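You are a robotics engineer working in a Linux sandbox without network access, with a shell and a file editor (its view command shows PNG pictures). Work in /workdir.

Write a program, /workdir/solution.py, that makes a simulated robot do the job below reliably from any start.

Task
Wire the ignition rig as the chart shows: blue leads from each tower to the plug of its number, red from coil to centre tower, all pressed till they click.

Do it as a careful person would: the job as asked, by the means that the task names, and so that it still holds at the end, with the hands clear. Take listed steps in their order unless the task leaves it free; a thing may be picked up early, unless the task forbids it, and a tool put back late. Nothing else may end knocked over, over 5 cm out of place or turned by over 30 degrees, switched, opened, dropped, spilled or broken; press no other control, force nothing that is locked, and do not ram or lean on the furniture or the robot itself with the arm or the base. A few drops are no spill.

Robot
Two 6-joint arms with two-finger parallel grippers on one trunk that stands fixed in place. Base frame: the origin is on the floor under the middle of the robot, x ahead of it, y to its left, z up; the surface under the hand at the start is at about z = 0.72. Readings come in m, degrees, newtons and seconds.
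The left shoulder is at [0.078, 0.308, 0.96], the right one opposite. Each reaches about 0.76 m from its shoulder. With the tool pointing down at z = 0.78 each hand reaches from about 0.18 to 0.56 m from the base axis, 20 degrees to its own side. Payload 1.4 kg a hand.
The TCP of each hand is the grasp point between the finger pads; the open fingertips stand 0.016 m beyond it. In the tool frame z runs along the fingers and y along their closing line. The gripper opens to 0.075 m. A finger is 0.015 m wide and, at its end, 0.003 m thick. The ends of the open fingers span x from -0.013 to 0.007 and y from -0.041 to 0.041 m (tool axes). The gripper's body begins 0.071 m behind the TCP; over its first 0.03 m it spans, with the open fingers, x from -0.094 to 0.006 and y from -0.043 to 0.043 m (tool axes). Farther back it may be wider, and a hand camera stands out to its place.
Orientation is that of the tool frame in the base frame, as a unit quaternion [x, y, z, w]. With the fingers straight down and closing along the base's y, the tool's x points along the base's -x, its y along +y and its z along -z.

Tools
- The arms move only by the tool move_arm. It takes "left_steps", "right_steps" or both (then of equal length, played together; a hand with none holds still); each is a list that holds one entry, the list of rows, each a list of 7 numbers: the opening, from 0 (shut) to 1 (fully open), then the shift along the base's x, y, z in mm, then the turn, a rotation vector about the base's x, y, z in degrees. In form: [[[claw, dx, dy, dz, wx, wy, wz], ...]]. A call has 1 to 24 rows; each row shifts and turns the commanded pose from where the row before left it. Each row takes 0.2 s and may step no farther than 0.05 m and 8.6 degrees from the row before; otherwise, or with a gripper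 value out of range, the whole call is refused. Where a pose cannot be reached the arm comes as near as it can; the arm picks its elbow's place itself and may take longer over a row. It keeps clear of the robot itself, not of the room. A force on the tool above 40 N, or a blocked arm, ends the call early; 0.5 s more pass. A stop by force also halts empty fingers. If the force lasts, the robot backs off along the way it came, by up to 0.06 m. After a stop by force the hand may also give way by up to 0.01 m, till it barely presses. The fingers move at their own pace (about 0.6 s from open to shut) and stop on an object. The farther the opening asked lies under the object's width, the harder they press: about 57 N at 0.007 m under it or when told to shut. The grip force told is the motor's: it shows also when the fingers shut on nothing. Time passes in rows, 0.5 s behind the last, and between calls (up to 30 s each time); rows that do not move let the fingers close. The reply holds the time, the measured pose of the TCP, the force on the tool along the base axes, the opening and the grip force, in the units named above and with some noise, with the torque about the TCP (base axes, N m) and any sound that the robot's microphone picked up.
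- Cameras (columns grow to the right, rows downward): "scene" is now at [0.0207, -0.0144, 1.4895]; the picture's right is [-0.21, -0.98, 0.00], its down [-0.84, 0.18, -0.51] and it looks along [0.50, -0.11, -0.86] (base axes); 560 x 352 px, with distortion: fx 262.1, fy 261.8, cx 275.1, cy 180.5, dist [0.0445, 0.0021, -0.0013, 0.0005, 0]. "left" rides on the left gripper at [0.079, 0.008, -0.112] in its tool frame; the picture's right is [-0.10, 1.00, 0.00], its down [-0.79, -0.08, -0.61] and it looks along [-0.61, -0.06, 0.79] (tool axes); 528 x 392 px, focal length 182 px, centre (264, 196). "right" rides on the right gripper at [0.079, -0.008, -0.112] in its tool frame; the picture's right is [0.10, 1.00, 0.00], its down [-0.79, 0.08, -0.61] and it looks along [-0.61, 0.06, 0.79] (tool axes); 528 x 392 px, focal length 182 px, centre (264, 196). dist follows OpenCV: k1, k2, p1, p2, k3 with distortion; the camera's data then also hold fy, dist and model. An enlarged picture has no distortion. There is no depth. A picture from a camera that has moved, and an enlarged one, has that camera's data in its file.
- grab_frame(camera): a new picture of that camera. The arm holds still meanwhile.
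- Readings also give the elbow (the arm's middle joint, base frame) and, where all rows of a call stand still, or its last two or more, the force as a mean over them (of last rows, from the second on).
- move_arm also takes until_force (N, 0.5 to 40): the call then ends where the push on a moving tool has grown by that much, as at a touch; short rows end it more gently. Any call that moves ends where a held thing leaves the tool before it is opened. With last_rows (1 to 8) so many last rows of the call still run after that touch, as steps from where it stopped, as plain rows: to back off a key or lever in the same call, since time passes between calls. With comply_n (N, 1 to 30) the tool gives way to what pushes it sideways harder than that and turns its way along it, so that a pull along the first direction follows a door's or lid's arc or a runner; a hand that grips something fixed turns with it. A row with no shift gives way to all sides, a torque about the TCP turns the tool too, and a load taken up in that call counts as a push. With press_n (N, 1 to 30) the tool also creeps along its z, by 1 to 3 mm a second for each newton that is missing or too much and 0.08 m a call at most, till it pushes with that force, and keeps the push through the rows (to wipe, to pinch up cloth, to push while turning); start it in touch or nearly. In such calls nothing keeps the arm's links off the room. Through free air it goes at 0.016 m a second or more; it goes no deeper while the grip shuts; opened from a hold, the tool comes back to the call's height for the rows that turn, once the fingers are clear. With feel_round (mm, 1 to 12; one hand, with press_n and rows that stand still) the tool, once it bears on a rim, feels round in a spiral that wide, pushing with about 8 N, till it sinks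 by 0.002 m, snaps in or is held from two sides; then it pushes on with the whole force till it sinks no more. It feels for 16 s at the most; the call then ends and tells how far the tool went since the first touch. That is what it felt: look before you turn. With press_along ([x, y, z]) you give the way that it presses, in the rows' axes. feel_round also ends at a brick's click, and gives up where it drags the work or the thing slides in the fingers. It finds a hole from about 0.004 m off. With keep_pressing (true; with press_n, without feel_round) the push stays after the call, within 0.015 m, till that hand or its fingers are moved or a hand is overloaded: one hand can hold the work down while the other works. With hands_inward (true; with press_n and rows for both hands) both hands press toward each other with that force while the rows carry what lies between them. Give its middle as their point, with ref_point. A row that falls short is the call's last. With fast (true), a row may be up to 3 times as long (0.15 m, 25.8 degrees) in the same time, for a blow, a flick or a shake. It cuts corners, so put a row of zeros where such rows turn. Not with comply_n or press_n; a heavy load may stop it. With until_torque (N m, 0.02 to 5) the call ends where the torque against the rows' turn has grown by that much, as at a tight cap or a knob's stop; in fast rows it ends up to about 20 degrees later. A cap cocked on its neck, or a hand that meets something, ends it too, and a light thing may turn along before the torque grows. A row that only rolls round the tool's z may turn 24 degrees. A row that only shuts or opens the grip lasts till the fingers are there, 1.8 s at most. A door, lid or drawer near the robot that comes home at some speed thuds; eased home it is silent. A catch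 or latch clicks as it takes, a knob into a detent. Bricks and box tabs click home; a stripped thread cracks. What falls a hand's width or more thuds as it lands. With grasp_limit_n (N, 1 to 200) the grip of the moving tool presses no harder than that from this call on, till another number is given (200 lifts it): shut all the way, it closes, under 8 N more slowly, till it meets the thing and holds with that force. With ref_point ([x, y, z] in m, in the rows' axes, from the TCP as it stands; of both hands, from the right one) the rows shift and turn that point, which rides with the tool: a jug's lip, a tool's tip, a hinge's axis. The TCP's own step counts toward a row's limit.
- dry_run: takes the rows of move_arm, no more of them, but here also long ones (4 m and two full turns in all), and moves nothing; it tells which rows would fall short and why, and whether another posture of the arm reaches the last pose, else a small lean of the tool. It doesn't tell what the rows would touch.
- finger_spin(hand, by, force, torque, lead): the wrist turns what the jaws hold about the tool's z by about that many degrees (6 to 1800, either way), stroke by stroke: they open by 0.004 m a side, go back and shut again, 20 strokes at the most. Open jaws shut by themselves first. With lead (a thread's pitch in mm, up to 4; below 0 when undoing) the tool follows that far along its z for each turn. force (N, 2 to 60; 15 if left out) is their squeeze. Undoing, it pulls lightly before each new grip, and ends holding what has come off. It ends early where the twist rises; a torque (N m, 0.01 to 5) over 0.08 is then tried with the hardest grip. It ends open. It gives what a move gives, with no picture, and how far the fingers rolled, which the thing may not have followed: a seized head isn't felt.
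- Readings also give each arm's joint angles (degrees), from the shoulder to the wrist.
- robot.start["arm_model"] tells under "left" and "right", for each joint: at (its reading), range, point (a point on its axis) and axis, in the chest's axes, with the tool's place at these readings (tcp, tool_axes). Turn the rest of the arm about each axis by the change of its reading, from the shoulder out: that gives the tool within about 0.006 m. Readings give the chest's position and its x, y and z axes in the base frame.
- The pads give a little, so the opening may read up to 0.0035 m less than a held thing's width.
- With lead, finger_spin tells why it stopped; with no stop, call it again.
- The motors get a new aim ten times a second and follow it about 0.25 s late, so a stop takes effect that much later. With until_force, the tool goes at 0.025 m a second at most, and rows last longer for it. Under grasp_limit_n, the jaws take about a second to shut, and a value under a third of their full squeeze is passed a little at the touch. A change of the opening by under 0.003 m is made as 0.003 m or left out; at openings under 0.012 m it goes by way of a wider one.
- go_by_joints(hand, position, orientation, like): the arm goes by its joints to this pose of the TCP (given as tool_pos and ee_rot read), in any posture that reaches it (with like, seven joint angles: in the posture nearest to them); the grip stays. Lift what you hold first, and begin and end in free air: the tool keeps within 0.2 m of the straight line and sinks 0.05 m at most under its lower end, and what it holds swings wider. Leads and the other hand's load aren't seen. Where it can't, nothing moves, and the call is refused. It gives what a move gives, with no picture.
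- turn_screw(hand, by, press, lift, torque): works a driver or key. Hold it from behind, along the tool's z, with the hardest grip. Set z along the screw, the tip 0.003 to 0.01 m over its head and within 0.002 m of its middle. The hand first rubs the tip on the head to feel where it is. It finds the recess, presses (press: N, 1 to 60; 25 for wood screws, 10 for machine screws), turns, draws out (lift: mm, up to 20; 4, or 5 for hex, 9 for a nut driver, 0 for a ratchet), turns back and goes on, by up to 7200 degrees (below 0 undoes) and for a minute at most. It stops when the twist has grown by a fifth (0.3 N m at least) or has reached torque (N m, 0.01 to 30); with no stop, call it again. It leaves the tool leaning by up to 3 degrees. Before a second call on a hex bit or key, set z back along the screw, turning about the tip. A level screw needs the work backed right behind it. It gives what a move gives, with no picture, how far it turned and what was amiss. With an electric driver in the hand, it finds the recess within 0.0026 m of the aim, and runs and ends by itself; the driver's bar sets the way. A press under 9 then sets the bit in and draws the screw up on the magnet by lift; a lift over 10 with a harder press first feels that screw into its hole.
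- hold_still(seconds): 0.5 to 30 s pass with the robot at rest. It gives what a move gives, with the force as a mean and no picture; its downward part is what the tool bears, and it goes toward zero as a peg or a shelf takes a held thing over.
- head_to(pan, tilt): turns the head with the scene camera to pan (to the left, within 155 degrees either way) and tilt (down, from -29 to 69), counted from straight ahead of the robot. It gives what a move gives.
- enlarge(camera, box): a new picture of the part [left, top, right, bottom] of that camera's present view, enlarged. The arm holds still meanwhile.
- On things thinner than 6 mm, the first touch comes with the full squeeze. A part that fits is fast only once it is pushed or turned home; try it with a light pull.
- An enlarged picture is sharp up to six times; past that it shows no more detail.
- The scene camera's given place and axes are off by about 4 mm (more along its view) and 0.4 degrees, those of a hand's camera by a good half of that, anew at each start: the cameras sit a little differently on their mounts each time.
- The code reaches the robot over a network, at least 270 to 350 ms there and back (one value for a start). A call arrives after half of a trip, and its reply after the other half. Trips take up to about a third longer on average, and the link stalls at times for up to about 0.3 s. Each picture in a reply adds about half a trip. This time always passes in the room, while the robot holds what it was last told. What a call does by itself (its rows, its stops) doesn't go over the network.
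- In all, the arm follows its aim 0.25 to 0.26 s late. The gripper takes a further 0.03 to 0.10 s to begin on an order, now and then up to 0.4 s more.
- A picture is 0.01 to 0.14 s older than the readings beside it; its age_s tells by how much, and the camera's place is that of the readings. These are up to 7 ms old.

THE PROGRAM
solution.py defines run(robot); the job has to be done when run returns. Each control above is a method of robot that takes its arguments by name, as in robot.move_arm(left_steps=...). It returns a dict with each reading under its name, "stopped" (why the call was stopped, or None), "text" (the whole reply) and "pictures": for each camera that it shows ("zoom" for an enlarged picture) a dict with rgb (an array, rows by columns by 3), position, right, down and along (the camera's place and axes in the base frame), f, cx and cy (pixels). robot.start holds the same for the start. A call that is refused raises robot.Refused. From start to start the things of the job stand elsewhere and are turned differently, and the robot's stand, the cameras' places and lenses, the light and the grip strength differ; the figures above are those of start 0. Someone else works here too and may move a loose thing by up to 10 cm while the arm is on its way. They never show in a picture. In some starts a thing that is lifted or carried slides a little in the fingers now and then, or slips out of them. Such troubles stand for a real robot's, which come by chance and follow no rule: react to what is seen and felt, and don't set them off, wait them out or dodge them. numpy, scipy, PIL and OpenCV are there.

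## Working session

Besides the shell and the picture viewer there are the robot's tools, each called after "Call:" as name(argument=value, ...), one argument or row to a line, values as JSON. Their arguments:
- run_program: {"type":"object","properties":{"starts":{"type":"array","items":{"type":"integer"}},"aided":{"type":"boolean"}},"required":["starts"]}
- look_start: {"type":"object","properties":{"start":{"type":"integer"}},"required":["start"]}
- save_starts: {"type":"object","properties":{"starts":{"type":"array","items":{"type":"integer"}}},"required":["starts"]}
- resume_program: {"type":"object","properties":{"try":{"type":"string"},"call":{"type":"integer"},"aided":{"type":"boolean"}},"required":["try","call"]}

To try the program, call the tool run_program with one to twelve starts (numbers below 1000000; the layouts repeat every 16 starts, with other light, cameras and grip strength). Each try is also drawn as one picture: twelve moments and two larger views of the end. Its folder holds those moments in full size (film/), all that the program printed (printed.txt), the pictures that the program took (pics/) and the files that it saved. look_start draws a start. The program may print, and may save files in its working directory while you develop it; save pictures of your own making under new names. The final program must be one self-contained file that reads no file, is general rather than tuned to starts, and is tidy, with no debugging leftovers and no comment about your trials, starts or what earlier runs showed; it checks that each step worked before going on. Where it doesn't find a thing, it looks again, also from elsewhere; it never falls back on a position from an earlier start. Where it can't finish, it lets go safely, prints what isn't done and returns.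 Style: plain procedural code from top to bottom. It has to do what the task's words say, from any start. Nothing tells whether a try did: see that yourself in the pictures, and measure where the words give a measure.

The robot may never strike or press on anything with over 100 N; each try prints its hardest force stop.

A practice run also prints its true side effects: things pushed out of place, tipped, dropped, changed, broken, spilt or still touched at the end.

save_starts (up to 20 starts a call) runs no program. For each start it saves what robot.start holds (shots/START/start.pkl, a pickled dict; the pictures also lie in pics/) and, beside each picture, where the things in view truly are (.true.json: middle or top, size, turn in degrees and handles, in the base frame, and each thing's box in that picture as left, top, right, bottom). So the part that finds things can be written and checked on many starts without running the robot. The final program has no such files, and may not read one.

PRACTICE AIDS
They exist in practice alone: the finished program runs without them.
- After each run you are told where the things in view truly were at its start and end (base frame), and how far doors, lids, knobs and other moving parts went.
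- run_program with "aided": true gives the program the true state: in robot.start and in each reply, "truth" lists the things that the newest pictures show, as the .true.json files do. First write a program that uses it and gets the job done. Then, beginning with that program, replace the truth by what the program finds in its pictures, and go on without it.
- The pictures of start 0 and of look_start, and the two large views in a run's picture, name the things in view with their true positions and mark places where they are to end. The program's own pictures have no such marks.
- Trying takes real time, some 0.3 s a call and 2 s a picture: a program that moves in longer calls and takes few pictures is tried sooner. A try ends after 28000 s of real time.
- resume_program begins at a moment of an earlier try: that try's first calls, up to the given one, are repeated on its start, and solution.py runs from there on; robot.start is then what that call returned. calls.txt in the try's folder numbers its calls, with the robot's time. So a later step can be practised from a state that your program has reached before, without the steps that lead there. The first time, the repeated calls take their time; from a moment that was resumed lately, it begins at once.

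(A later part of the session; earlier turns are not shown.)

View /workdir/v/a.png

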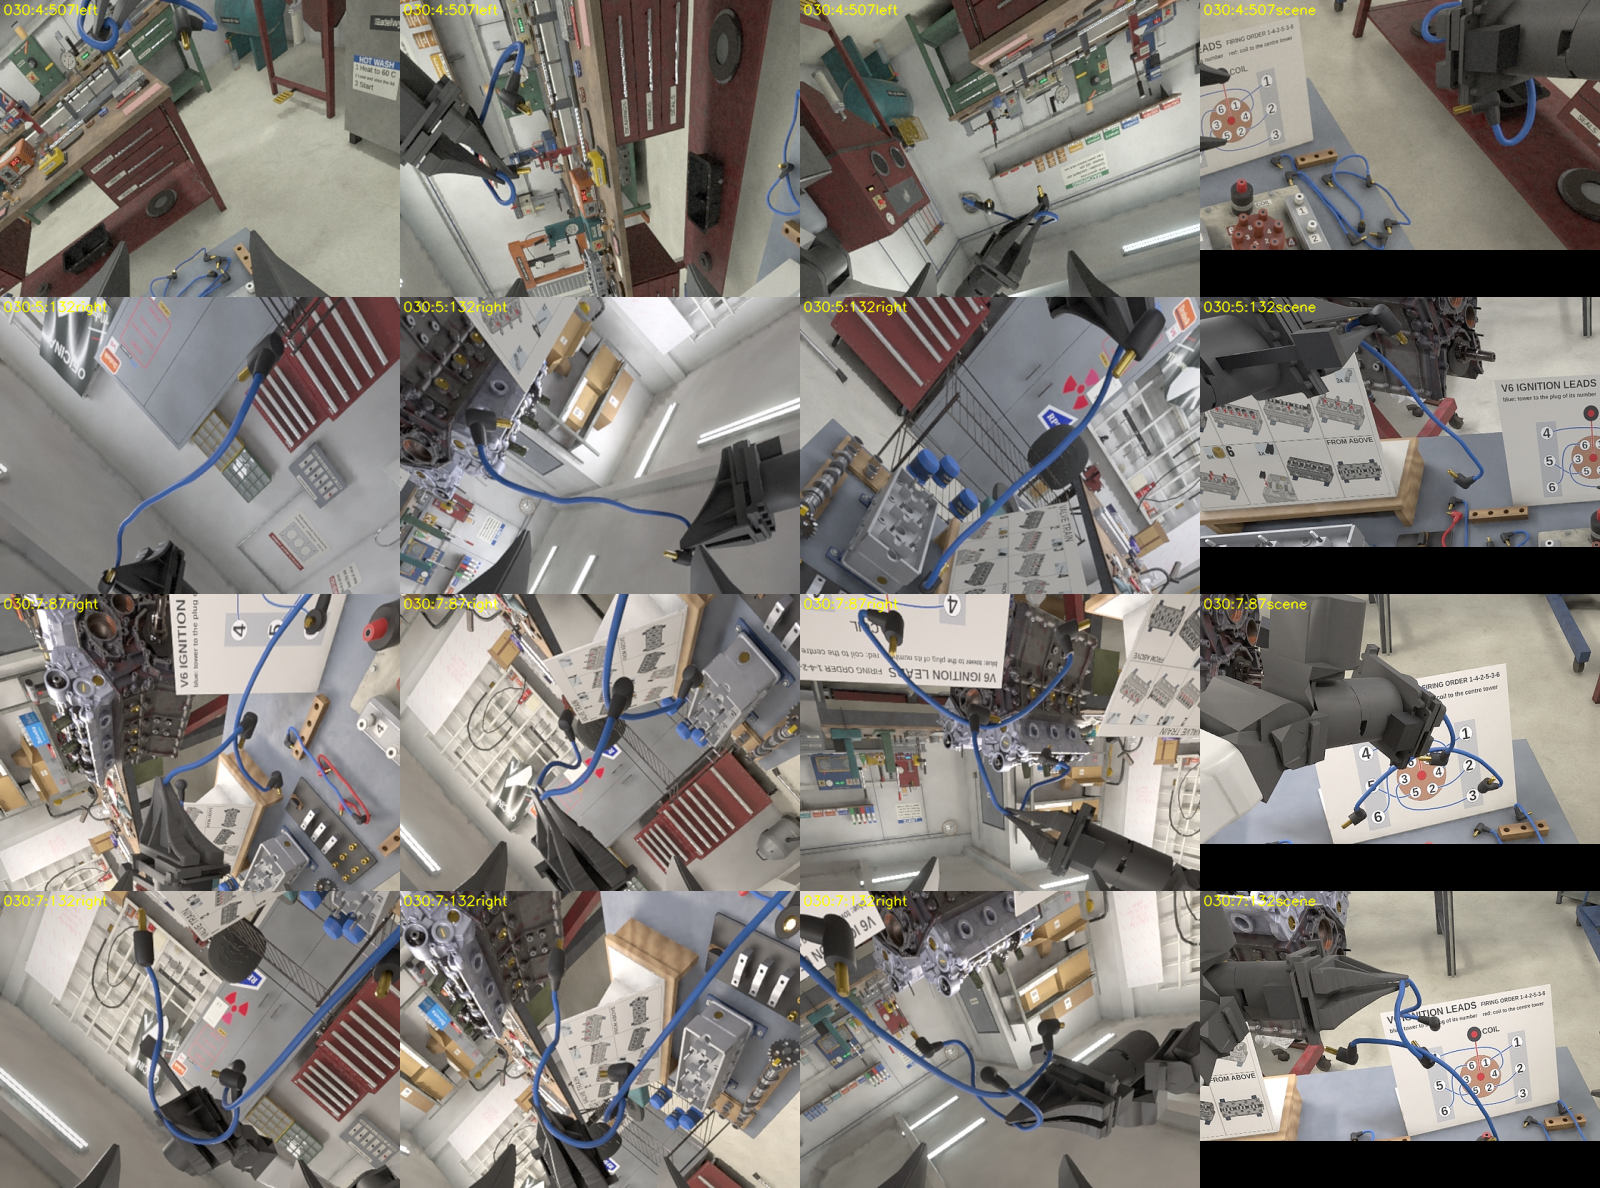

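```bash
cd /workdir && wc -l src/*.py
```

```text
    80 src/base.py
    56 src/dev_tail.py
    15 src/e1.py
    19 src/e10.py
    33 src/e11.py
    11 src/e12.py
    21 src/e13.py
     2 src/e14.py
    28 src/e15.py
    22 src/e16.py
    82 src/e17.py
    31 src/e2.py
    22 src/e3.py
    35 src/e4.py
    33 src/e5.py
    15 src/e6.py
    22 src/e7.py
    51 src/e8.py
    39 src/e9.py
   274 src/p1_head.py
   298 src/p2_cam.py
   241 src/p3_move.py
   219 src/p4_see.py
   215 src/p5_trace.py
   131 src/p6_pick.py
   137 src/p7_plan.py
   322 src/p8_air.py
   298 src/p9_seat.py
   148 src/p9_wire.py
  2900 total
```

```bash
cd /workdir && cat src/p1_head.py src/p2_cam.py src/p3_move.py
```

```text
"""Wire the ignition rig: six blue leads from tower to plug, the red one from coil to centre tower.

For each lead one hand lifts it off the bench by its cable. The other hand takes a dangling boot
along its pin, the first hand then takes the second boot likewise, and each hand presses its boot
into its socket. Lengths are in metres and angles in radians unless said otherwise.
"""
from itertools import combinations, permutations
from types import SimpleNamespace

import cv2
import numpy as np
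from scipy import ndimage
from scipy.optimize import least_squares
from scipy.spatial import cKDTree
from scipy.spatial.transform import Rotation

cv2.setNumThreads(1)

# ---------------------------------------------------------------- the robot

SIDE = {"left": 1.0, "right": -1.0}
OTHER = {"left": "right", "right": "left"}
JOINT_LOW = np.radians([-100, -88, 22, -88, 2, -118])
JOINT_HIGH = np.radians([100, 118, 170, 88, 178, 118])
TCP_FROM_WRIST = np.array([0.044, 0.0, 0.1663])
FULL_OPENING = 0.075
UP = np.array([0.0, 0.0, 1.0])
# Balls that wrap a finger: x, y (outward from its pad), z, radius.
FINGER_BALLS = np.array([
    [0.001, 0.0015, 0.0125, 0.0037], [-0.004, 0.0015, 0.0125, 0.0037],
    [0.001, 0.003, 0.004, 0.005], [-0.008, 0.003, 0.004, 0.005],
    [0.000, 0.004, -0.007, 0.007], [-0.013, 0.004, -0.007, 0.007],
    [-0.002, 0.006, -0.021, 0.009], [-0.020, 0.006, -0.021, 0.009],
    [-0.005, 0.009, -0.038, 0.012], [-0.033, 0.009, -0.038, 0.012],
    [-0.008, 0.012, -0.058, 0.015], [-0.041, 0.012, -0.058, 0.015], [-0.074, 0.012, -0.062, 0.015]])
# Balls that wrap the gripper's body, its motors, the camera and its bracket (tool frame).
HAND_BALLS = np.array(
    [[x, y, -0.085, 0.018] for x in (-0.009, -0.044, -0.079) for y in (-0.028, 0.0, 0.028)]
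    + [[-0.044, 0.0, z, 0.034] for z in (-0.115, -0.145, -0.175)]
    + [[0.088, 0.0, -0.123, 0.021], [0.052, 0.0, -0.126, 0.013], [0.018, 0.0, -0.126, 0.013]])

# ---------------------------------------------------------------- the bench, in the rig's frame
# The origin is on the floor under the cap's middle and x points at the coil.

TABLE_Z = 0.72
SOCKETS = {"centre tower": (0.0, 0.0, 0.845), "coil": (0.118, 0.0, 0.833)}
for _place, _number in enumerate((1, 4, 2, 5, 3, 6)):  # the firing order, clockwise
    _angle = np.radians(-30 - 60 * _place)
    SOCKETS["tower %d" % _number] = (0.042 * np.cos(_angle), 0.042 * np.sin(_angle), 0.825)
    SOCKETS["plug %d" % _number] = (0.075 - 0.075 * ((_number - 1) % 3), -0.12 if _number < 4 else 0.12, 0.789)
SOCKETS = {name: np.array(place) for name, place in SOCKETS.items()}
RACK_HOLES = np.array([[x, y, 0.742] for x in (-0.109, 0.211)
                       for y in (0.301, 0.263, 0.225, 0.187, -0.187, -0.225, -0.263)])
LANDMARKS = np.vstack([list(SOCKETS.values()), RACK_HOLES])
TABLE = (-0.167, 0.55, -0.335, 1.3)
# Boxes (x from, x to, y from, y to, top) and upright cylinders (x, y, radius, top).
BOXES = np.array([
    TABLE + (TABLE_Z,), (-0.12, 0.152, -0.15, 0.15, 0.728),
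    (-0.112, 0.098, 0.098, 0.142, 0.762), (-0.112, 0.098, -0.142, -0.098, 0.762),
    (-0.122, -0.096, 0.171, 0.317, 0.742), (0.198, 0.224, 0.171, 0.317, 0.742),
    (-0.122, -0.096, -0.279, -0.171, 0.742), (0.198, 0.224, -0.279, -0.171, 0.742),
    (-0.092, -0.05, -0.02, 0.02, 0.765),
    (-0.12, 0.18, 0.355, 0.48, 0.725), (-0.11, 0.17, 0.37, 0.47, 0.76),
    (-0.14, 0.18, 0.5, 1.3, 0.85), (0.19, 0.55, 0.45, 1.3, 0.93), (0.27, 0.55, 0.47, 1.3, 1.1)])
CYLINDERS = np.array([(0.0, 0.0, 0.06, 0.798), (0.0, 0.0, 0.045, 0.806), (0.118, 0.0, 0.027, 0.812)]
                     + [(x, y, 0.0095, z) for x, y, z in SOCKETS.values()])
CHART_LEAN = 0.22
CHART_HEIGHT = 0.34

S = SimpleNamespace()  # all that the program knows about the present run


# ---------------------------------------------------------------- geometry

def unit(v):
    v = np.asarray(v, float)
    return v / np.maximum(np.linalg.norm(v, axis=-1, keepdims=True), 1e-12)


def norm(v):
    return np.linalg.norm(v, axis=-1)


def dot(a, b):
    return (np.asarray(a) * b).sum(-1)


def turn(axis, angle):
    """Rotation matrices about the coordinate axis 0, 1 or 2."""
    angle = np.asarray(angle, float)
    i, j = (axis + 1) % 3, (axis + 2) % 3
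    R = np.zeros(angle.shape + (3, 3))
    R[..., axis, axis] = 1
    R[..., i, i] = R[..., j, j] = np.cos(angle)
    R[..., j, i] = np.sin(angle)
    R[..., i, j] = -R[..., j, i]
    return R


def rotation(vector):
    return Rotation.from_rotvec(vector).as_matrix()


def rotvec(R):
    return Rotation.from_matrix(R).as_rotvec()


def pose(R, p):
    R, p = np.asarray(R, float), np.asarray(p, float)
    T = np.zeros(np.broadcast_shapes(R.shape[:-2], p.shape[:-1]) + (4, 4))
    T[..., :3, :3], T[..., :3, 3], T[..., 3, 3] = R, p, 1
    return T


def frame(z, x, p):
    """Pose at p with the given z axis and with its x axis as near to x as can be."""
    z = unit(z)
    x = unit(x - dot(x, z)[..., None] * z)
    x, z = np.broadcast_arrays(x, z)
    return pose(np.stack([x, np.cross(z, x), z], -1), p)


def inverse(T):
    R = np.swapaxes(T[..., :3, :3], -1, -2)
    return pose(R, -(R @ T[..., :3, 3:])[..., 0])


def carry(T, points):
    """Points given in the frame T, expressed in the frame that T is given in."""
    points = np.asarray(points, float)
    if points.ndim == 1:
        return T[..., :3, :3] @ points + T[..., :3, 3]
    return points @ np.swapaxes(T[..., :3, :3], -1, -2) + T[..., None, :3, 3]


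def shifted(T, shift):
    return pose(T[..., :3, :3], T[..., :3, 3] + shift)


def nudge(six):
    return pose(rotation(six[3:]), six[:3])


def heading(angle):
    return np.stack([np.cos(angle), np.sin(angle), np.zeros_like(angle)], -1)


def arm_chain(hand, q):
    """Tool pose, and the places of shoulder, elbow, wrist and wrist motor, for joint angles q."""
    s = SIDE[hand]
    R = turn(2, -s * q[..., 0])
    shoulder = np.array([0.06, 0.3 * s, 0.96]) + R @ [0.02, 0, 0]
    R = R @ turn(1, q[..., 1])
    elbow = shoulder + R @ [0, 0, 0.264]
    R = R @ turn(1, q[..., 2] - np.pi / 2)
    wrist = elbow + R @ [0.245, 0, 0.06]
    R = R @ turn(1, q[..., 3])
    centre = wrist + R @ [0.074, 0, 0]
    motor = centre + R @ [0, 0, 0.05]
    R = R @ turn(2, s * (q[..., 4] - np.pi / 2)) @ turn(0, -s * q[..., 5]) @ turn(1, np.pi / 2)
    return pose(R, centre + R @ TCP_FROM_WRIST), shoulder, elbow, wrist, motor


def forward(hand, q):
    return arm_chain(hand, q)[0]


def gravity_load(hand, q):
    """Rough torques (N m) that the arm's own weight puts on its joints."""
    T, _, elbow, wrist, motor = arm_chain(hand, q[..., None, :] + 1e-4 * np.eye(7, 6))
    energy = 9.8 * (1.25 * elbow + 0.7 * wrist + 0.35 * motor + carry(T, [-0.024, 0, -0.12]))[..., 2]
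    return (energy[..., 6:] - energy[..., :6]) / 1e-4


def joints_for(hand, T):
    """Joint angles that put the tool at T; NaN where it is out of reach."""
    s = SIDE[hand]
    R = T[..., :3, :3]
    w = T[..., :3, 3] - R @ TCP_FROM_WRIST - [0.06, 0.3 * s, 0.96]
    bearing = np.arctan2(w[..., 1], w[..., 0])
    M = turn(2, -bearing) @ R @ turn(1, -np.pi / 2)
    yaw = np.arcsin(np.clip(M[..., 1, 0], -1, 1))
    pitch = np.arctan2(-M[..., 2, 0], M[..., 0, 0])
    roll = np.arctan2(-M[..., 1, 2], M[..., 1, 1])
    out = np.hypot(w[..., 0], w[..., 1]) - 0.02 - 0.074 * np.cos(pitch)
    up = w[..., 2] + 0.074 * np.sin(pitch)
    upper, fore = 0.264, np.hypot(0.245, 0.06)
    c = (out ** 2 + up ** 2 - upper ** 2 - fore ** 2) / (2 * upper * fore)
    bend = np.arccos(np.where(np.abs(c) <= 1, c, np.nan))
    q2 = np.arctan2(out, up) - np.arctan2(fore * np.sin(bend), upper + fore * np.cos(bend))
    q3 = bend + np.arctan2(0.06, 0.245)
    return np.stack([-s * bearing, q2, q3, pitch - q2 - q3 + np.pi / 2, np.pi / 2 + s * yaw, -s * roll], -1)


def joint_room(hand, q):
    """How far the true joint angles q are from the nearest end stop; negative where out of reach."""
    read = q - S.calibration[OFFSETS[hand]]
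    return np.nan_to_num(np.minimum(read - JOINT_LOW, JOINT_HIGH - read).min(-1), nan=-9.0)


# ---------------------------------------------------------------- clearances

def hand_balls(opening):
    finger = FINGER_BALLS + [0, opening / 2, 0, 0]
    return np.vstack([finger, finger * [1, -1, 1, 1], HAND_BALLS])


def arm_balls(hand, q, opening):
    """Centres and radii of balls that wrap hand and arm; the fingers come first."""
    T, shoulder, elbow, wrist, motor = arm_chain(hand, q)
    balls = hand_balls(opening)
    links = [motor, wrist] + [elbow + t * (wrist - elbow) for t in (0.75, 0.5, 0.25, 0.0)]
    links += [shoulder + t * (elbow - shoulder) for t in (0.7, 0.4)]
    centres = np.concatenate([carry(T, balls[:, :3]), np.stack(links, -2)], -2)
    return centres, np.r_[balls[:, 3], 0.042, 0.048, 0.045, 0.045, 0.05, 0.06, 0.05, 0.05]


def box_distance(dx, dy, dz):
    outside = np.sqrt(np.maximum(dx, 0) ** 2 + np.maximum(dy, 0) ** 2 + np.maximum(dz, 0) ** 2)
    return outside + np.minimum(np.maximum(np.maximum(dx, dy), dz), 0)


def bench_distance(points):
    """Signed distance from base-frame points to the bench and all that stands on it."""
    x, y, z = np.moveaxis(to_rig(points).astype(np.float32), -1, 0)
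    d = np.full(x.shape, 1.0, np.float32)
    for x0, x1, y0, y1, top in BOXES.astype(np.float32):
        d = np.minimum(d, box_distance(np.maximum(x0 - x, x - x1), np.maximum(y0 - y, y - y1), z - top))
    near = (np.abs(x - 0.02) < 0.22) & (np.abs(y) < 0.22) & (z < 0.96)
    xn, yn, zn = x[near][:, None], y[near][:, None], z[near][:, None]
    posts = np.vstack([CYLINDERS] + [np.r_[SOCKETS[name][:2], 0.009, SOCKETS[name][2] + 0.025] for name in S.plugged])
    radial = np.hypot(xn - posts[:, 0], yn - posts[:, 1]) - posts[:, 2]
    d[near] = np.minimum(d[near], box_distance(radial, -1.0, zn - posts[:, 3]).min(-1))
    cx, cy, yaw, half = S.chart
    ahead = (x - cx) * np.cos(yaw) + (y - cy) * np.sin(yaw)
    aside = (y - cy) * np.cos(yaw) - (x - cx) * np.sin(yaw)
    front = (z - TABLE_Z) * np.sin(CHART_LEAN) - ahead * np.cos(CHART_LEAN)
    return np.minimum(d, box_distance(front, np.abs(aside) - half, z - TABLE_Z - CHART_HEIGHT))


def trunk_distance(points):
    """Signed distance to the plate that carries the arms and to the camera's mast."""
    x, y, z = np.moveaxis(points, -1, 0)
    plate = box_distance(np.abs(x - 0.035) - 0.12, np.abs(y) - 0.41, np.abs(z - 0.86) - 0.04)
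    return np.minimum(plate, np.hypot(x + 0.03, y) - 0.08)


def room_gaps(hand, q, opening):
    """Gap between each ball of the arm and the fixed things."""
    centres, radii = arm_balls(hand, q, opening)
    d = np.minimum(bench_distance(centres), trunk_distance(centres)) - radii
    d[..., -2:] = np.maximum(d[..., -2:], 0.05)
    own = norm(centres[..., :-8, None, :] - centres[..., None, -2:, :]).min(-1) - radii[:-8] - 0.045
    d[..., :-8] = np.minimum(d[..., :-8], own)
    return d


def arms_gap(hand, q, opening, other_q, other_opening):
    """Smallest gap between the two arms, both where they are and where the robot reads them to be."""
    gaps = []
    for part in (0, 1):
        a, ra = arm_balls(hand, q - part * S.calibration[OFFSETS[hand]], opening)
        b, rb = arm_balls(OTHER[hand], other_q - part * S.calibration[OFFSETS[OTHER[hand]]], other_opening)
        square = dot(a, a)[..., :, None] + dot(b, b)[..., None, :] - 2 * a @ np.swapaxes(b, -1, -2)
        gaps.append((np.sqrt(np.maximum(square, 0)) - ra[:, None] - rb).min((-1, -2)))
    return np.minimum(*gaps)


def sight_gap(eye, target, centres, radii):
    """By how much the balls miss the line of sight from eye to target."""
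    eye, span = np.asarray(eye)[..., None, :], (np.asarray(target) - eye)[..., None, :]
    t = np.clip(dot(centres - eye, span) / dot(span, span), 0, 1)
    return (norm(centres - eye - t[..., None] * span) - radii).min(-1)


# ---------------------------------------------------------------- cameras and calibration
# The calibration holds the rig's place (x, y, z, yaw), the scene camera's mounting error, and for
# each arm its joints' offsets, how they give under load, and its camera's mounting error.

SCENE_PART = slice(4, 10)
OFFSETS = {"left": slice(10, 16), "right": slice(28, 34)}
GIVE = {"left": slice(16, 22), "right": slice(34, 40)}
MOUNT_PART = {"left": slice(22, 28), "right": slice(40, 46)}
USUAL_GIVE = np.array([0.0, 0.0012, 0.001, 0.006, 0.009, 0.005])
CALIBRATION_SPREAD = np.r_[0.05, 0.05, 0.002, 0.1, 0.004, 0.004, 0.006, [0.006] * 3,
                           np.tile(np.r_[[0.011] * 3, [0.03] * 3, 0.4 * USUAL_GIVE + 1e-5, [0.0025] * 3, [0.004] * 3], 2)]
SCENE_PLAY = np.r_[[0.0002] * 3, [0.0003] * 3]
JOINT_PLAY = np.array([0.003, 0.002, 0.002, 0.0026, 0.0026, 0.003])
MOUNT = {hand: frame([-0.6094, -0.06 * s, 0.7906], np.array([-0.098 * s, 0.9952, 0.0]), [0.0795, 0.0078 * s, -0.1116])
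         for hand, s in SIDE.items()}


def rig_pose(calibration=None):
    c = S.calibration if calibration is None else calibration
    return pose(turn(2, c[3]), c[:3])


def to_rig(points):
    T = rig_pose()
    return (points - T[:3, 3]) @ T[:3, :3]


def socket_place(name):
    return carry(rig_pose(), SOCKETS[name])


def mount(hand, calibration=None):
    c = S.calibration if calibration is None else calibration
    return MOUNT[hand] @ nudge(c[MOUNT_PART[hand]])


def joint_error(hand, load, calibration):
    return calibration[OFFSETS[hand]] + (USUAL_GIVE + calibration[GIVE[hand]]) * load


def camera_pose(view, calibration, play=np.zeros(6)):
    if view.camera == "scene":
        return view.told @ nudge(calibration[SCENE_PART] + play)
    q = view.joints + joint_error(view.camera, view.load, calibration) + play
    return forward(view.camera, q) @ mount(view.camera, calibration)


def make_view(camera, picture):
    """A picture with its camera's data; view.T is the calibrated pose of the camera."""
    told = frame(picture["along"], np.asarray(picture["right"], float), picture["position"])
    view = SimpleNamespace(camera=camera, rgb=np.asarray(picture["rgb"]), told=told, f=picture["f"],
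                           centre=np.array([picture["cx"], picture["cy"]], float))
    view.size = np.array(view.rgb.shape[1::-1])
    view.slack = 0.0012 if camera == "scene" else 0.003
    if camera != "scene":
        view.joints = joints_for(camera, told @ inverse(MOUNT[camera]))
        view.load = gravity_load(camera, view.joints)
    view.T = camera_pose(view, S.calibration)
    return view


def project(view, points, T=None):
    T = view.T if T is None else T
    local = (np.asarray(points, float) - T[:3, 3]) @ T[:3, :3]
    return view.centre + view.f * local[..., :2] / np.maximum(local[..., 2:], 1e-3)


def depth(view, points):
    return (points - view.T[:3, 3]) @ view.T[:3, 2]


def rays(view, pixels):
    flat = (np.asarray(pixels, float) - view.centre) / view.f
    return unit(np.concatenate([flat, np.ones(flat.shape[:-1] + (1,))], -1) @ view.T[:3, :3].T)


def at_height(view, pixels, z):
    d = rays(view, pixels)
< truncated lines 354-484 >
...ravel()

    play = update_calibration(measure, 0.35, SCENE_PLAY if view.camera == "scene" else JOINT_PLAY)
    if play is not None:
        view.T, view.slack = camera_pose(view, S.calibration, play), 0.0008
    return play is not None


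def rig_guess(view):
    """The rig's x, y and yaw that explain the most holes of a scene picture, and how many they are."""
    holes = dark_holes(view)
    towers = np.array([place for name, place in SOCKETS.items() if name.startswith("tower")])
    tops = at_height(view, holes[:, :2], towers[0, 2])
    best = (0, None)
    for a, b in permutations(range(len(holes)), 2):
        seen = tops[b] - tops[a]
        if a > b or norm(seen) > 0.09:
            continue
        for m, n in permutations(range(6), 2):
            known = towers[n] - towers[m]
            if abs(norm(seen) - norm(known)) < 0.003:
                yaw = (np.arctan2(seen[1], seen[0]) - np.arctan2(known[1], known[0]) + np.pi) % (2 * np.pi) - np.pi
                place = np.r_[(tops[a] - turn(2, yaw) @ towers[m])[:2], 0.0, yaw]
                count = len(pair_up(project(view, carry(rig_pose(place), LANDMARKS)), holes, 0.007 * view.f)[0])
                if count > best[0] and abs(yaw) < np.pi / 2:
                    best = (count, place)
    return best


def find_rig():
    """Find the rig by its brown cap and the pattern of its holes, and aim the head at it."""
    pan, tilt = S.last["head pan, tilt"]
    for aim in ((pan, tilt), (0, 58), (35, 55), (-35, 55)):
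        point_head(*aim)
        view = S.scene
        r, g, b = np.moveaxis(view.rgb.astype(np.float32), -1, 0)
        places = at_height(view, np.stack(np.meshgrid(*map(np.arange, view.size)), -1), 0.8)
        brown = (r > 1.6 * g) & (r > 1.7 * b) & (r > 40) & (norm(places[..., :2] - [0.3, 0]) < 0.45)
        density = cv2.GaussianBlur(brown.astype(np.float32), (0, 0), 0.025 * view.f)
        for _ in range(3):
            cap = places[np.unravel_index(density.argmax(), density.shape)]
            density[norm(places - cap) < 0.1] = 0
            close = look("scene", cap, 0.15)
            count, place = rig_guess(close)
            if count < 10:
                continue
            S.calibration[:4] = place
            middle = carry(rig_pose(), [0.03, 0.02, 0.85]) - view.T[:3, 3]
            point_head(np.degrees(np.arctan2(middle[1], middle[0])), np.degrees(np.arctan2(-middle[2], norm(middle[:2]))))
            if register(look("scene", carry(rig_pose(), LANDMARKS[:14]), 0.025), 0.03, 8):
                register(look("scene", carry(rig_pose(), LANDMARKS), 0.025))
                return True
    return False


def point_head(pan, tilt):
    call("head_to", pan=float(pan), tilt=float(np.clip(tilt, -29, 69)))
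    S.scene = make_view("scene", call("grab_frame", camera="scene")["pictures"]["scene"])


def viewing_poses(hand, target, near, far, rise=(0.55, 1.0), count=6000):
    """Random joint angles, clear of everything, from which the hand's camera sees the target past its fingers."""
    up = S.random.uniform(*rise, (count, 1))
    away = heading(S.random.uniform(0, 2 * np.pi, count)) * np.sqrt(1 - up * up) + up * UP
    eye = target + away * S.random.uniform(near, far, (count, 1))
    sight = frame(-away, S.random.normal(size=(count, 3)), eye)
    sight = sight @ pose(turn(0, -S.random.uniform(0.38, 0.52, count)), np.zeros(3))
    q = joints_for(hand, sight @ inverse(mount(hand)))
    q = q[joint_room(hand, q) > 0.08][:400]
    clear = room_gaps(hand, q, FULL_OPENING).min(-1) > 0.055
    return q[clear & (arms_gap(hand, q, FULL_OPENING, joints(OTHER[hand]), FULL_OPENING) > 0.05)]


def calibrate_arm(hand):
    """Look at the rig from postures that differ as much as they can."""
    target = carry(rig_pose(), [0.02, 0.0, 0.81])
    options = viewing_poses(hand, target, 0.22, 0.4)
    visited, good = [joints(hand)], 0
    for _ in range(10):
        if good >= 6 or not len(options):
            break
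        novelty = np.min([norm((options - q) * [1, 1, 1, 1, 1, 0.7]) for q in visited], 0)
        q = options[novelty.argmax()]
        visited.append(q)
        if travel({hand: q}):
            view = look(hand, carry(rig_pose(), LANDMARKS[:14]), 0.03)
            good += register(view, 0.16 if good < 2 else 0.06, 7)
    return good >= 3


# ---------------------------------------------------------------- moving

USUAL_REST = np.radians([-40.0, -20.0, 100.0, 60.0, 90.0, 0.0])


def take_readings(reply):
    S.last = reply
    S.read = {hand: pose(Rotation.from_quat(reply[hand + "_ee_rot"]).as_matrix(), reply[hand + "_tool_pos"]) for hand in SIDE}


def call(name, **arguments):
    reply = getattr(S.robot, name)(**arguments)
    if "time_s" in reply:
        take_readings(reply)
    S.clicks += "snap" in str(reply.get("heard"))
    S.pops += "pop" in str(reply.get("heard"))
    return reply


def read_pose(hand):
    return S.read[hand]


def joints(hand):
    """The true joint angles of an arm."""
    q = joints_for(hand, read_pose(hand))
    if np.isnan(q).any():
        q = np.radians(S.last[hand + "_joint angles"])[[0, 1, 3, 4, 5, 6]]
    return q + joint_error(hand, gravity_load(hand, q), S.calibration)


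def tool(hand):
    """The true pose of a hand's tool."""
    return forward(hand, joints(hand))


def opening(hand):
    return S.last[hand + "_opening"]


def as_read(hand, q):
    """The tool's pose as the robot reads it at the true joint angles q."""
    return forward(hand, q - joint_error(hand, gravity_load(hand, q - S.calibration[OFFSETS[hand]]), S.calibration))


def play(paths, origin=None, **options):
    """Send each hand through its list of poses (as read), one to a row. Gives the reason for a stop, or None.

    The rows start from the measured pose, or from origin where the robot is known to aim elsewhere.
    """
    length = max(len(path) for path in paths.values())
    steps = {}
    for hand, path in paths.items():
        poses = np.array([read_pose(hand) if origin is None else origin] + list(path) + [path[-1]] * (length - len(path)))
        shifts = np.diff(poses[:, :3, 3], axis=0) * 1000
        turns = np.degrees(rotvec(poses[1:, :3, :3] @ np.swapaxes(poses[:-1, :3, :3], -1, -2)))
        claw = np.full((length, 1), np.clip(S.claw[hand] / FULL_OPENING, 0, 1))
        steps[hand + "_steps"] = np.hstack([claw, shifts, turns])
    parts = 1 + np.max([np.maximum(norm(rows[:, 1:4]) / 45, norm(rows[:, 4:]) / 8) for rows in steps.values()], 0).astype(int)
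    for key, rows in steps.items():
        steps[key] = np.repeat(np.c_[rows[:, 0], rows[:, 1:] / parts[:, None]], parts, 0).round(4).tolist()
    for first in range(0, parts.sum(), 24):
        reply = call("move_arm", **{key: [rows[first:first + 24]] for key, rows in steps.items()}, **options)
        if reply["stopped"]:
            return reply["stopped"]
    return None


def stay(hand, rows=1, **options):
    return play({hand: [read_pose(hand)] * rows}, **options)


def wait(seconds):
    call("hold_still", seconds=max(0.5, seconds))


def set_grip(hand, width, **options):
    S.claw[hand] = width
    stay(hand, **options)


def eased(count):
    """Fractions of a way for so many rows, slow at both ends."""
    t = np.arange(1, count + 1) / count
    return 0.4 * t + 0.6 * t * t * (3 - 2 * t)


def between(A, B, fractions):
    """Poses on the straight way from A to B."""
    t = np.asarray(fractions)[:, None]
    return pose(rotation(t * rotvec(B[:3, :3] @ A[:3, :3].T)) @ A[:3, :3], A[:3, 3] + t * (B[:3, 3] - A[:3, 3]))


def glide(goals, speed=0.1, **options):
    """Move the tools in straight lines to true poses."""
    ways = {hand: (read_pose(hand), as_read(hand, joints_for(hand, T))) for hand, T in goals.items()}
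    if any(np.isnan(B).any() for _, B in ways.values()):
        return "out of reach"
    count = max(max(norm(B[:3, 3] - A[:3, 3]) / (0.2 * speed), norm(rotvec(B[:3, :3] @ A[:3, :3].T)) / min(0.1, 1.2 * speed))
                for A, B in ways.values())
    return play({hand: between(A, B, eased(int(count) + 1)) for hand, (A, B) in ways.items()}, **options)


def settle(hand, T, point=np.zeros(3), tolerance=0.001, tries=4):
    """Correct the aim until a point of the tool has come to rest where the true pose T has it."""
    goal = as_read(hand, joints_for(hand, T))
    if np.isnan(goal).any():
        return False
    for attempt in range(tries + 1):
        now = read_pose(hand)
        shift, twist = carry(goal, point) - carry(now, point), rotvec(goal[:3, :3] @ now[:3, :3].T)
        if norm(shift) < tolerance and norm(twist) < 0.035:
            return True
        if attempt == tries or norm(shift) > 0.03 or norm(twist) > 0.25:
            return False
        R = rotation(0.5 * twist) @ now[:3, :3]
        if play({hand: [pose(R, carry(now, point) + 0.7 * shift - R @ point)]}):
            return False


def reach_for(hand, q, places, point=np.zeros(3)):
    """The joint angles q with shoulder and elbow changed so that a point of the tool comes to the places."""
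    q = q.copy()
    for _ in range(4):
        p = carry(forward(hand, q[:, None] + 1e-4 * np.eye(4, 6) * [1, 1, 1, 0, 0, 0]), point)
        J = (p[:, :3] - p[:, 3:]) / 1e-4
        q[:, :3] += np.linalg.solve(J @ np.swapaxes(J, 1, 2) + 1e-4 * np.eye(3), J @ (places - p[:, 3])[..., None])[..., 0]
    return q


def way_points(way, step, straight):
    """Configurations of both arms (rows of 2 x 6 angles) on a way through the given ones."""
    pieces = [np.linspace(a, b, int(np.abs(b - a).max() / step) + 2) for a, b in zip(way, way[1:])]
    for piece in pieces if straight else []:
        for k, hand in enumerate(SIDE):
            piece[:, k] = reach_for(hand, piece[:, k], np.linspace(*forward(hand, piece[[0, -1], k])[:, :3, 3], len(piece)))
    return np.concatenate([pieces[0][:1]] + [piece[1:] for piece in pieces])


def strand_gap(hand, q, width):
    """Gap between an arm and the cables that are already plugged."""
    if not len(S.strands):
        return np.ones(q.shape[:-1])
    centres, radii = arm_balls(hand, q, width)
    return (cKDTree(S.strands).query(centres, distance_upper_bound=0.12)[0].clip(max=1) - radii).min(-1)


def way_lack(way, moving, extra):
    """How much room a way of both arms lacks, beyond what its two ends lack."""
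    q = way_points(way, 0.07, extra is not None)
    width = {hand: max(opening(hand), S.claw[hand]) for hand in SIDE}
    gaps = [1.5 * (arms_gap("left", q[:, 0], width["left"], q[:, 1], width["right"]) - 0.03)]
    for k, hand in enumerate(SIDE):
        if hand in moving:
            gaps.append(room_gaps(hand, q[:, k], width[hand]).min(-1) - 0.035)
            gaps.append(strand_gap(hand, q[:, k], width[hand]) - 0.02)
            gaps.append(0.2 * np.minimum(joint_room(hand, q[:, k]), q[:, k, 2] - 0.3) - 0.005)
    if extra:
        gaps += list(extra(dict(zip(SIDE, (q[:, 0], q[:, 1])))))
    gaps, gone = np.array(gaps), np.r_[0, np.cumsum(np.abs(np.diff(q, axis=0)).max((1, 2)))]
    allowed = np.minimum(0, np.minimum(gaps[:, :1] + 0.05 * gone, gaps[:, -1:] + 0.05 * (gone[-1] - gone)))
    lack = np.maximum(allowed - gaps - 0.004, 0)
    return lack.max() + lack.sum(0).mean()


def find_way(start, end, moving, extra):
    """Configurations of both arms that lead from start to end with the least lack of room; None if that is too much."""
    free = np.array([[hand in moving] for hand in SIDE])
    best = trial = (way_lack([start, end], moving, extra), [start, end])
    for attempt in range(600):
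        if best[0] <= 0.00002 * max(attempt - 50, 0):
            break
        phase = attempt % 150
        if phase < 35 or len(trial[1]) == 2:
            spread = 0.1 + 0.014 * min(phase, 35)
            vias = [start + (t + S.random.normal(0, spread / 3, (2, 1))) * (end - start) - [0, spread, spread / 2, 0, 0, 0]
                    + S.random.normal(0, spread, (2, 6)) for t in ((0.5,) if attempt < 14 else (0.25, 0.75))]
        else:
            vias = [q + S.random.normal(0, S.random.uniform(0.05, 0.35), (2, 6)) * (S.random.random((2, 6)) < 0.4) for q in trial[1][1:-1]]
        way = [start] + [np.where(free, np.clip(q, JOINT_LOW + 0.1, JOINT_HIGH - 0.1), start) for q in vias] + [end]
        lack = way_lack(way, moving, extra)
        if lack < trial[0] or phase == 0:
            trial = (lack, way)
        best = min(best, trial, key=lambda found: found[0])
    say('   way', attempt, round(best[0], 3)) if attempt > 60 else 0
    return best[1] if best[0] < 0.02 else None


def travel(goals, speed=0.2, extra=None, **options):
    """Move to true joint angles on a way that keeps clear of things.

    With a load, extra(q) gives its gaps, and the TCPs go in straight pieces.
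    """
    start = np.array([joints(hand) for hand in SIDE])
    end = np.array([goals.get(hand, start[k]) for k, hand in enumerate(SIDE)])
    way = None if np.isnan(end).any() else find_way(start, end, goals, extra)
    if way is None:
        return False
    q = way_points(way, 0.005, extra is not None)
    poses = {hand: as_read(hand, q[:, k]) for k, hand in enumerate(SIDE) if hand in goals}
    cost = np.max([np.maximum(norm(np.diff(T[:, :3, 3], axis=0)) / (0.2 * min(speed, 0.17)),
                              norm(rotvec(T[1:, :3, :3] @ np.swapaxes(T[:-1, :3, :3], -1, -2))) / min(0.1, 0.8 * speed))
                   for T in poses.values()], 0)
    cost = np.r_[0, np.cumsum(cost)]
    rows = np.minimum(np.searchsorted(cost, eased(int(cost[-1]) + 2) * cost[-1] - 1e-9), len(q) - 1)
    return not play({hand: T[rows] for hand, T in poses.items()}, **options)


def choose_rests():
    """For each arm a high posture that leaves the scene camera a free view of the bench."""
    bench = carry(rig_pose(), [[x, y, 0.73] for x in (-0.14, 0.05, 0.3) for y in np.arange(-0.33, 0.4, 0.06)])
    for hand in SIDE:
        q = np.clip(USUAL_REST + S.random.normal(0, 0.3, (400, 6)) * [1.3, 0.6, 1, 1, 0.5, 0], JOINT_LOW + 0.15, JOINT_HIGH - 0.15)
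        q = q[(room_gaps(hand, q, FULL_OPENING).min(-1) > 0.045) & (q[:, 1] > -0.65)]
        centres, radii = arm_balls(hand, q, FULL_OPENING)
        gap = sight_gap(camera_now("scene")[:3, 3], bench, centres[:, None], radii).min(-1)
        S.rest[hand] = q[(np.minimum(gap, 0.02) - 0.02 * norm(q - USUAL_REST)).argmax()]


def rest(*hands):
    return all([travel({hand: S.rest[hand]}) for hand in hands if norm(joints(hand) - S.rest[hand]) > 0.1])


def begin(robot):
    S.robot = robot
    take_readings(robot.start)
    S.random = np.random.default_rng(0)
    S.calibration = np.zeros(len(CALIBRATION_SPREAD))
    S.calibration[0] = 0.5
    S.covariance = np.diag(CALIBRATION_SPREAD ** 2)
    S.claw = {hand: FULL_OPENING for hand in SIDE}
    S.rest = {hand: USUAL_REST for hand in SIDE}
    S.hand_view = make_view("left", robot.start["pictures"]["left"])
    S.chart = (0.23, 0.0, 0.0, 0.3)
    S.plugged = {}
    S.held = {}
    S.clicks = S.pops = 0
    S.missed = []
    S.plugged_lines = []
    S.strands = np.zeros((0, 3))
```

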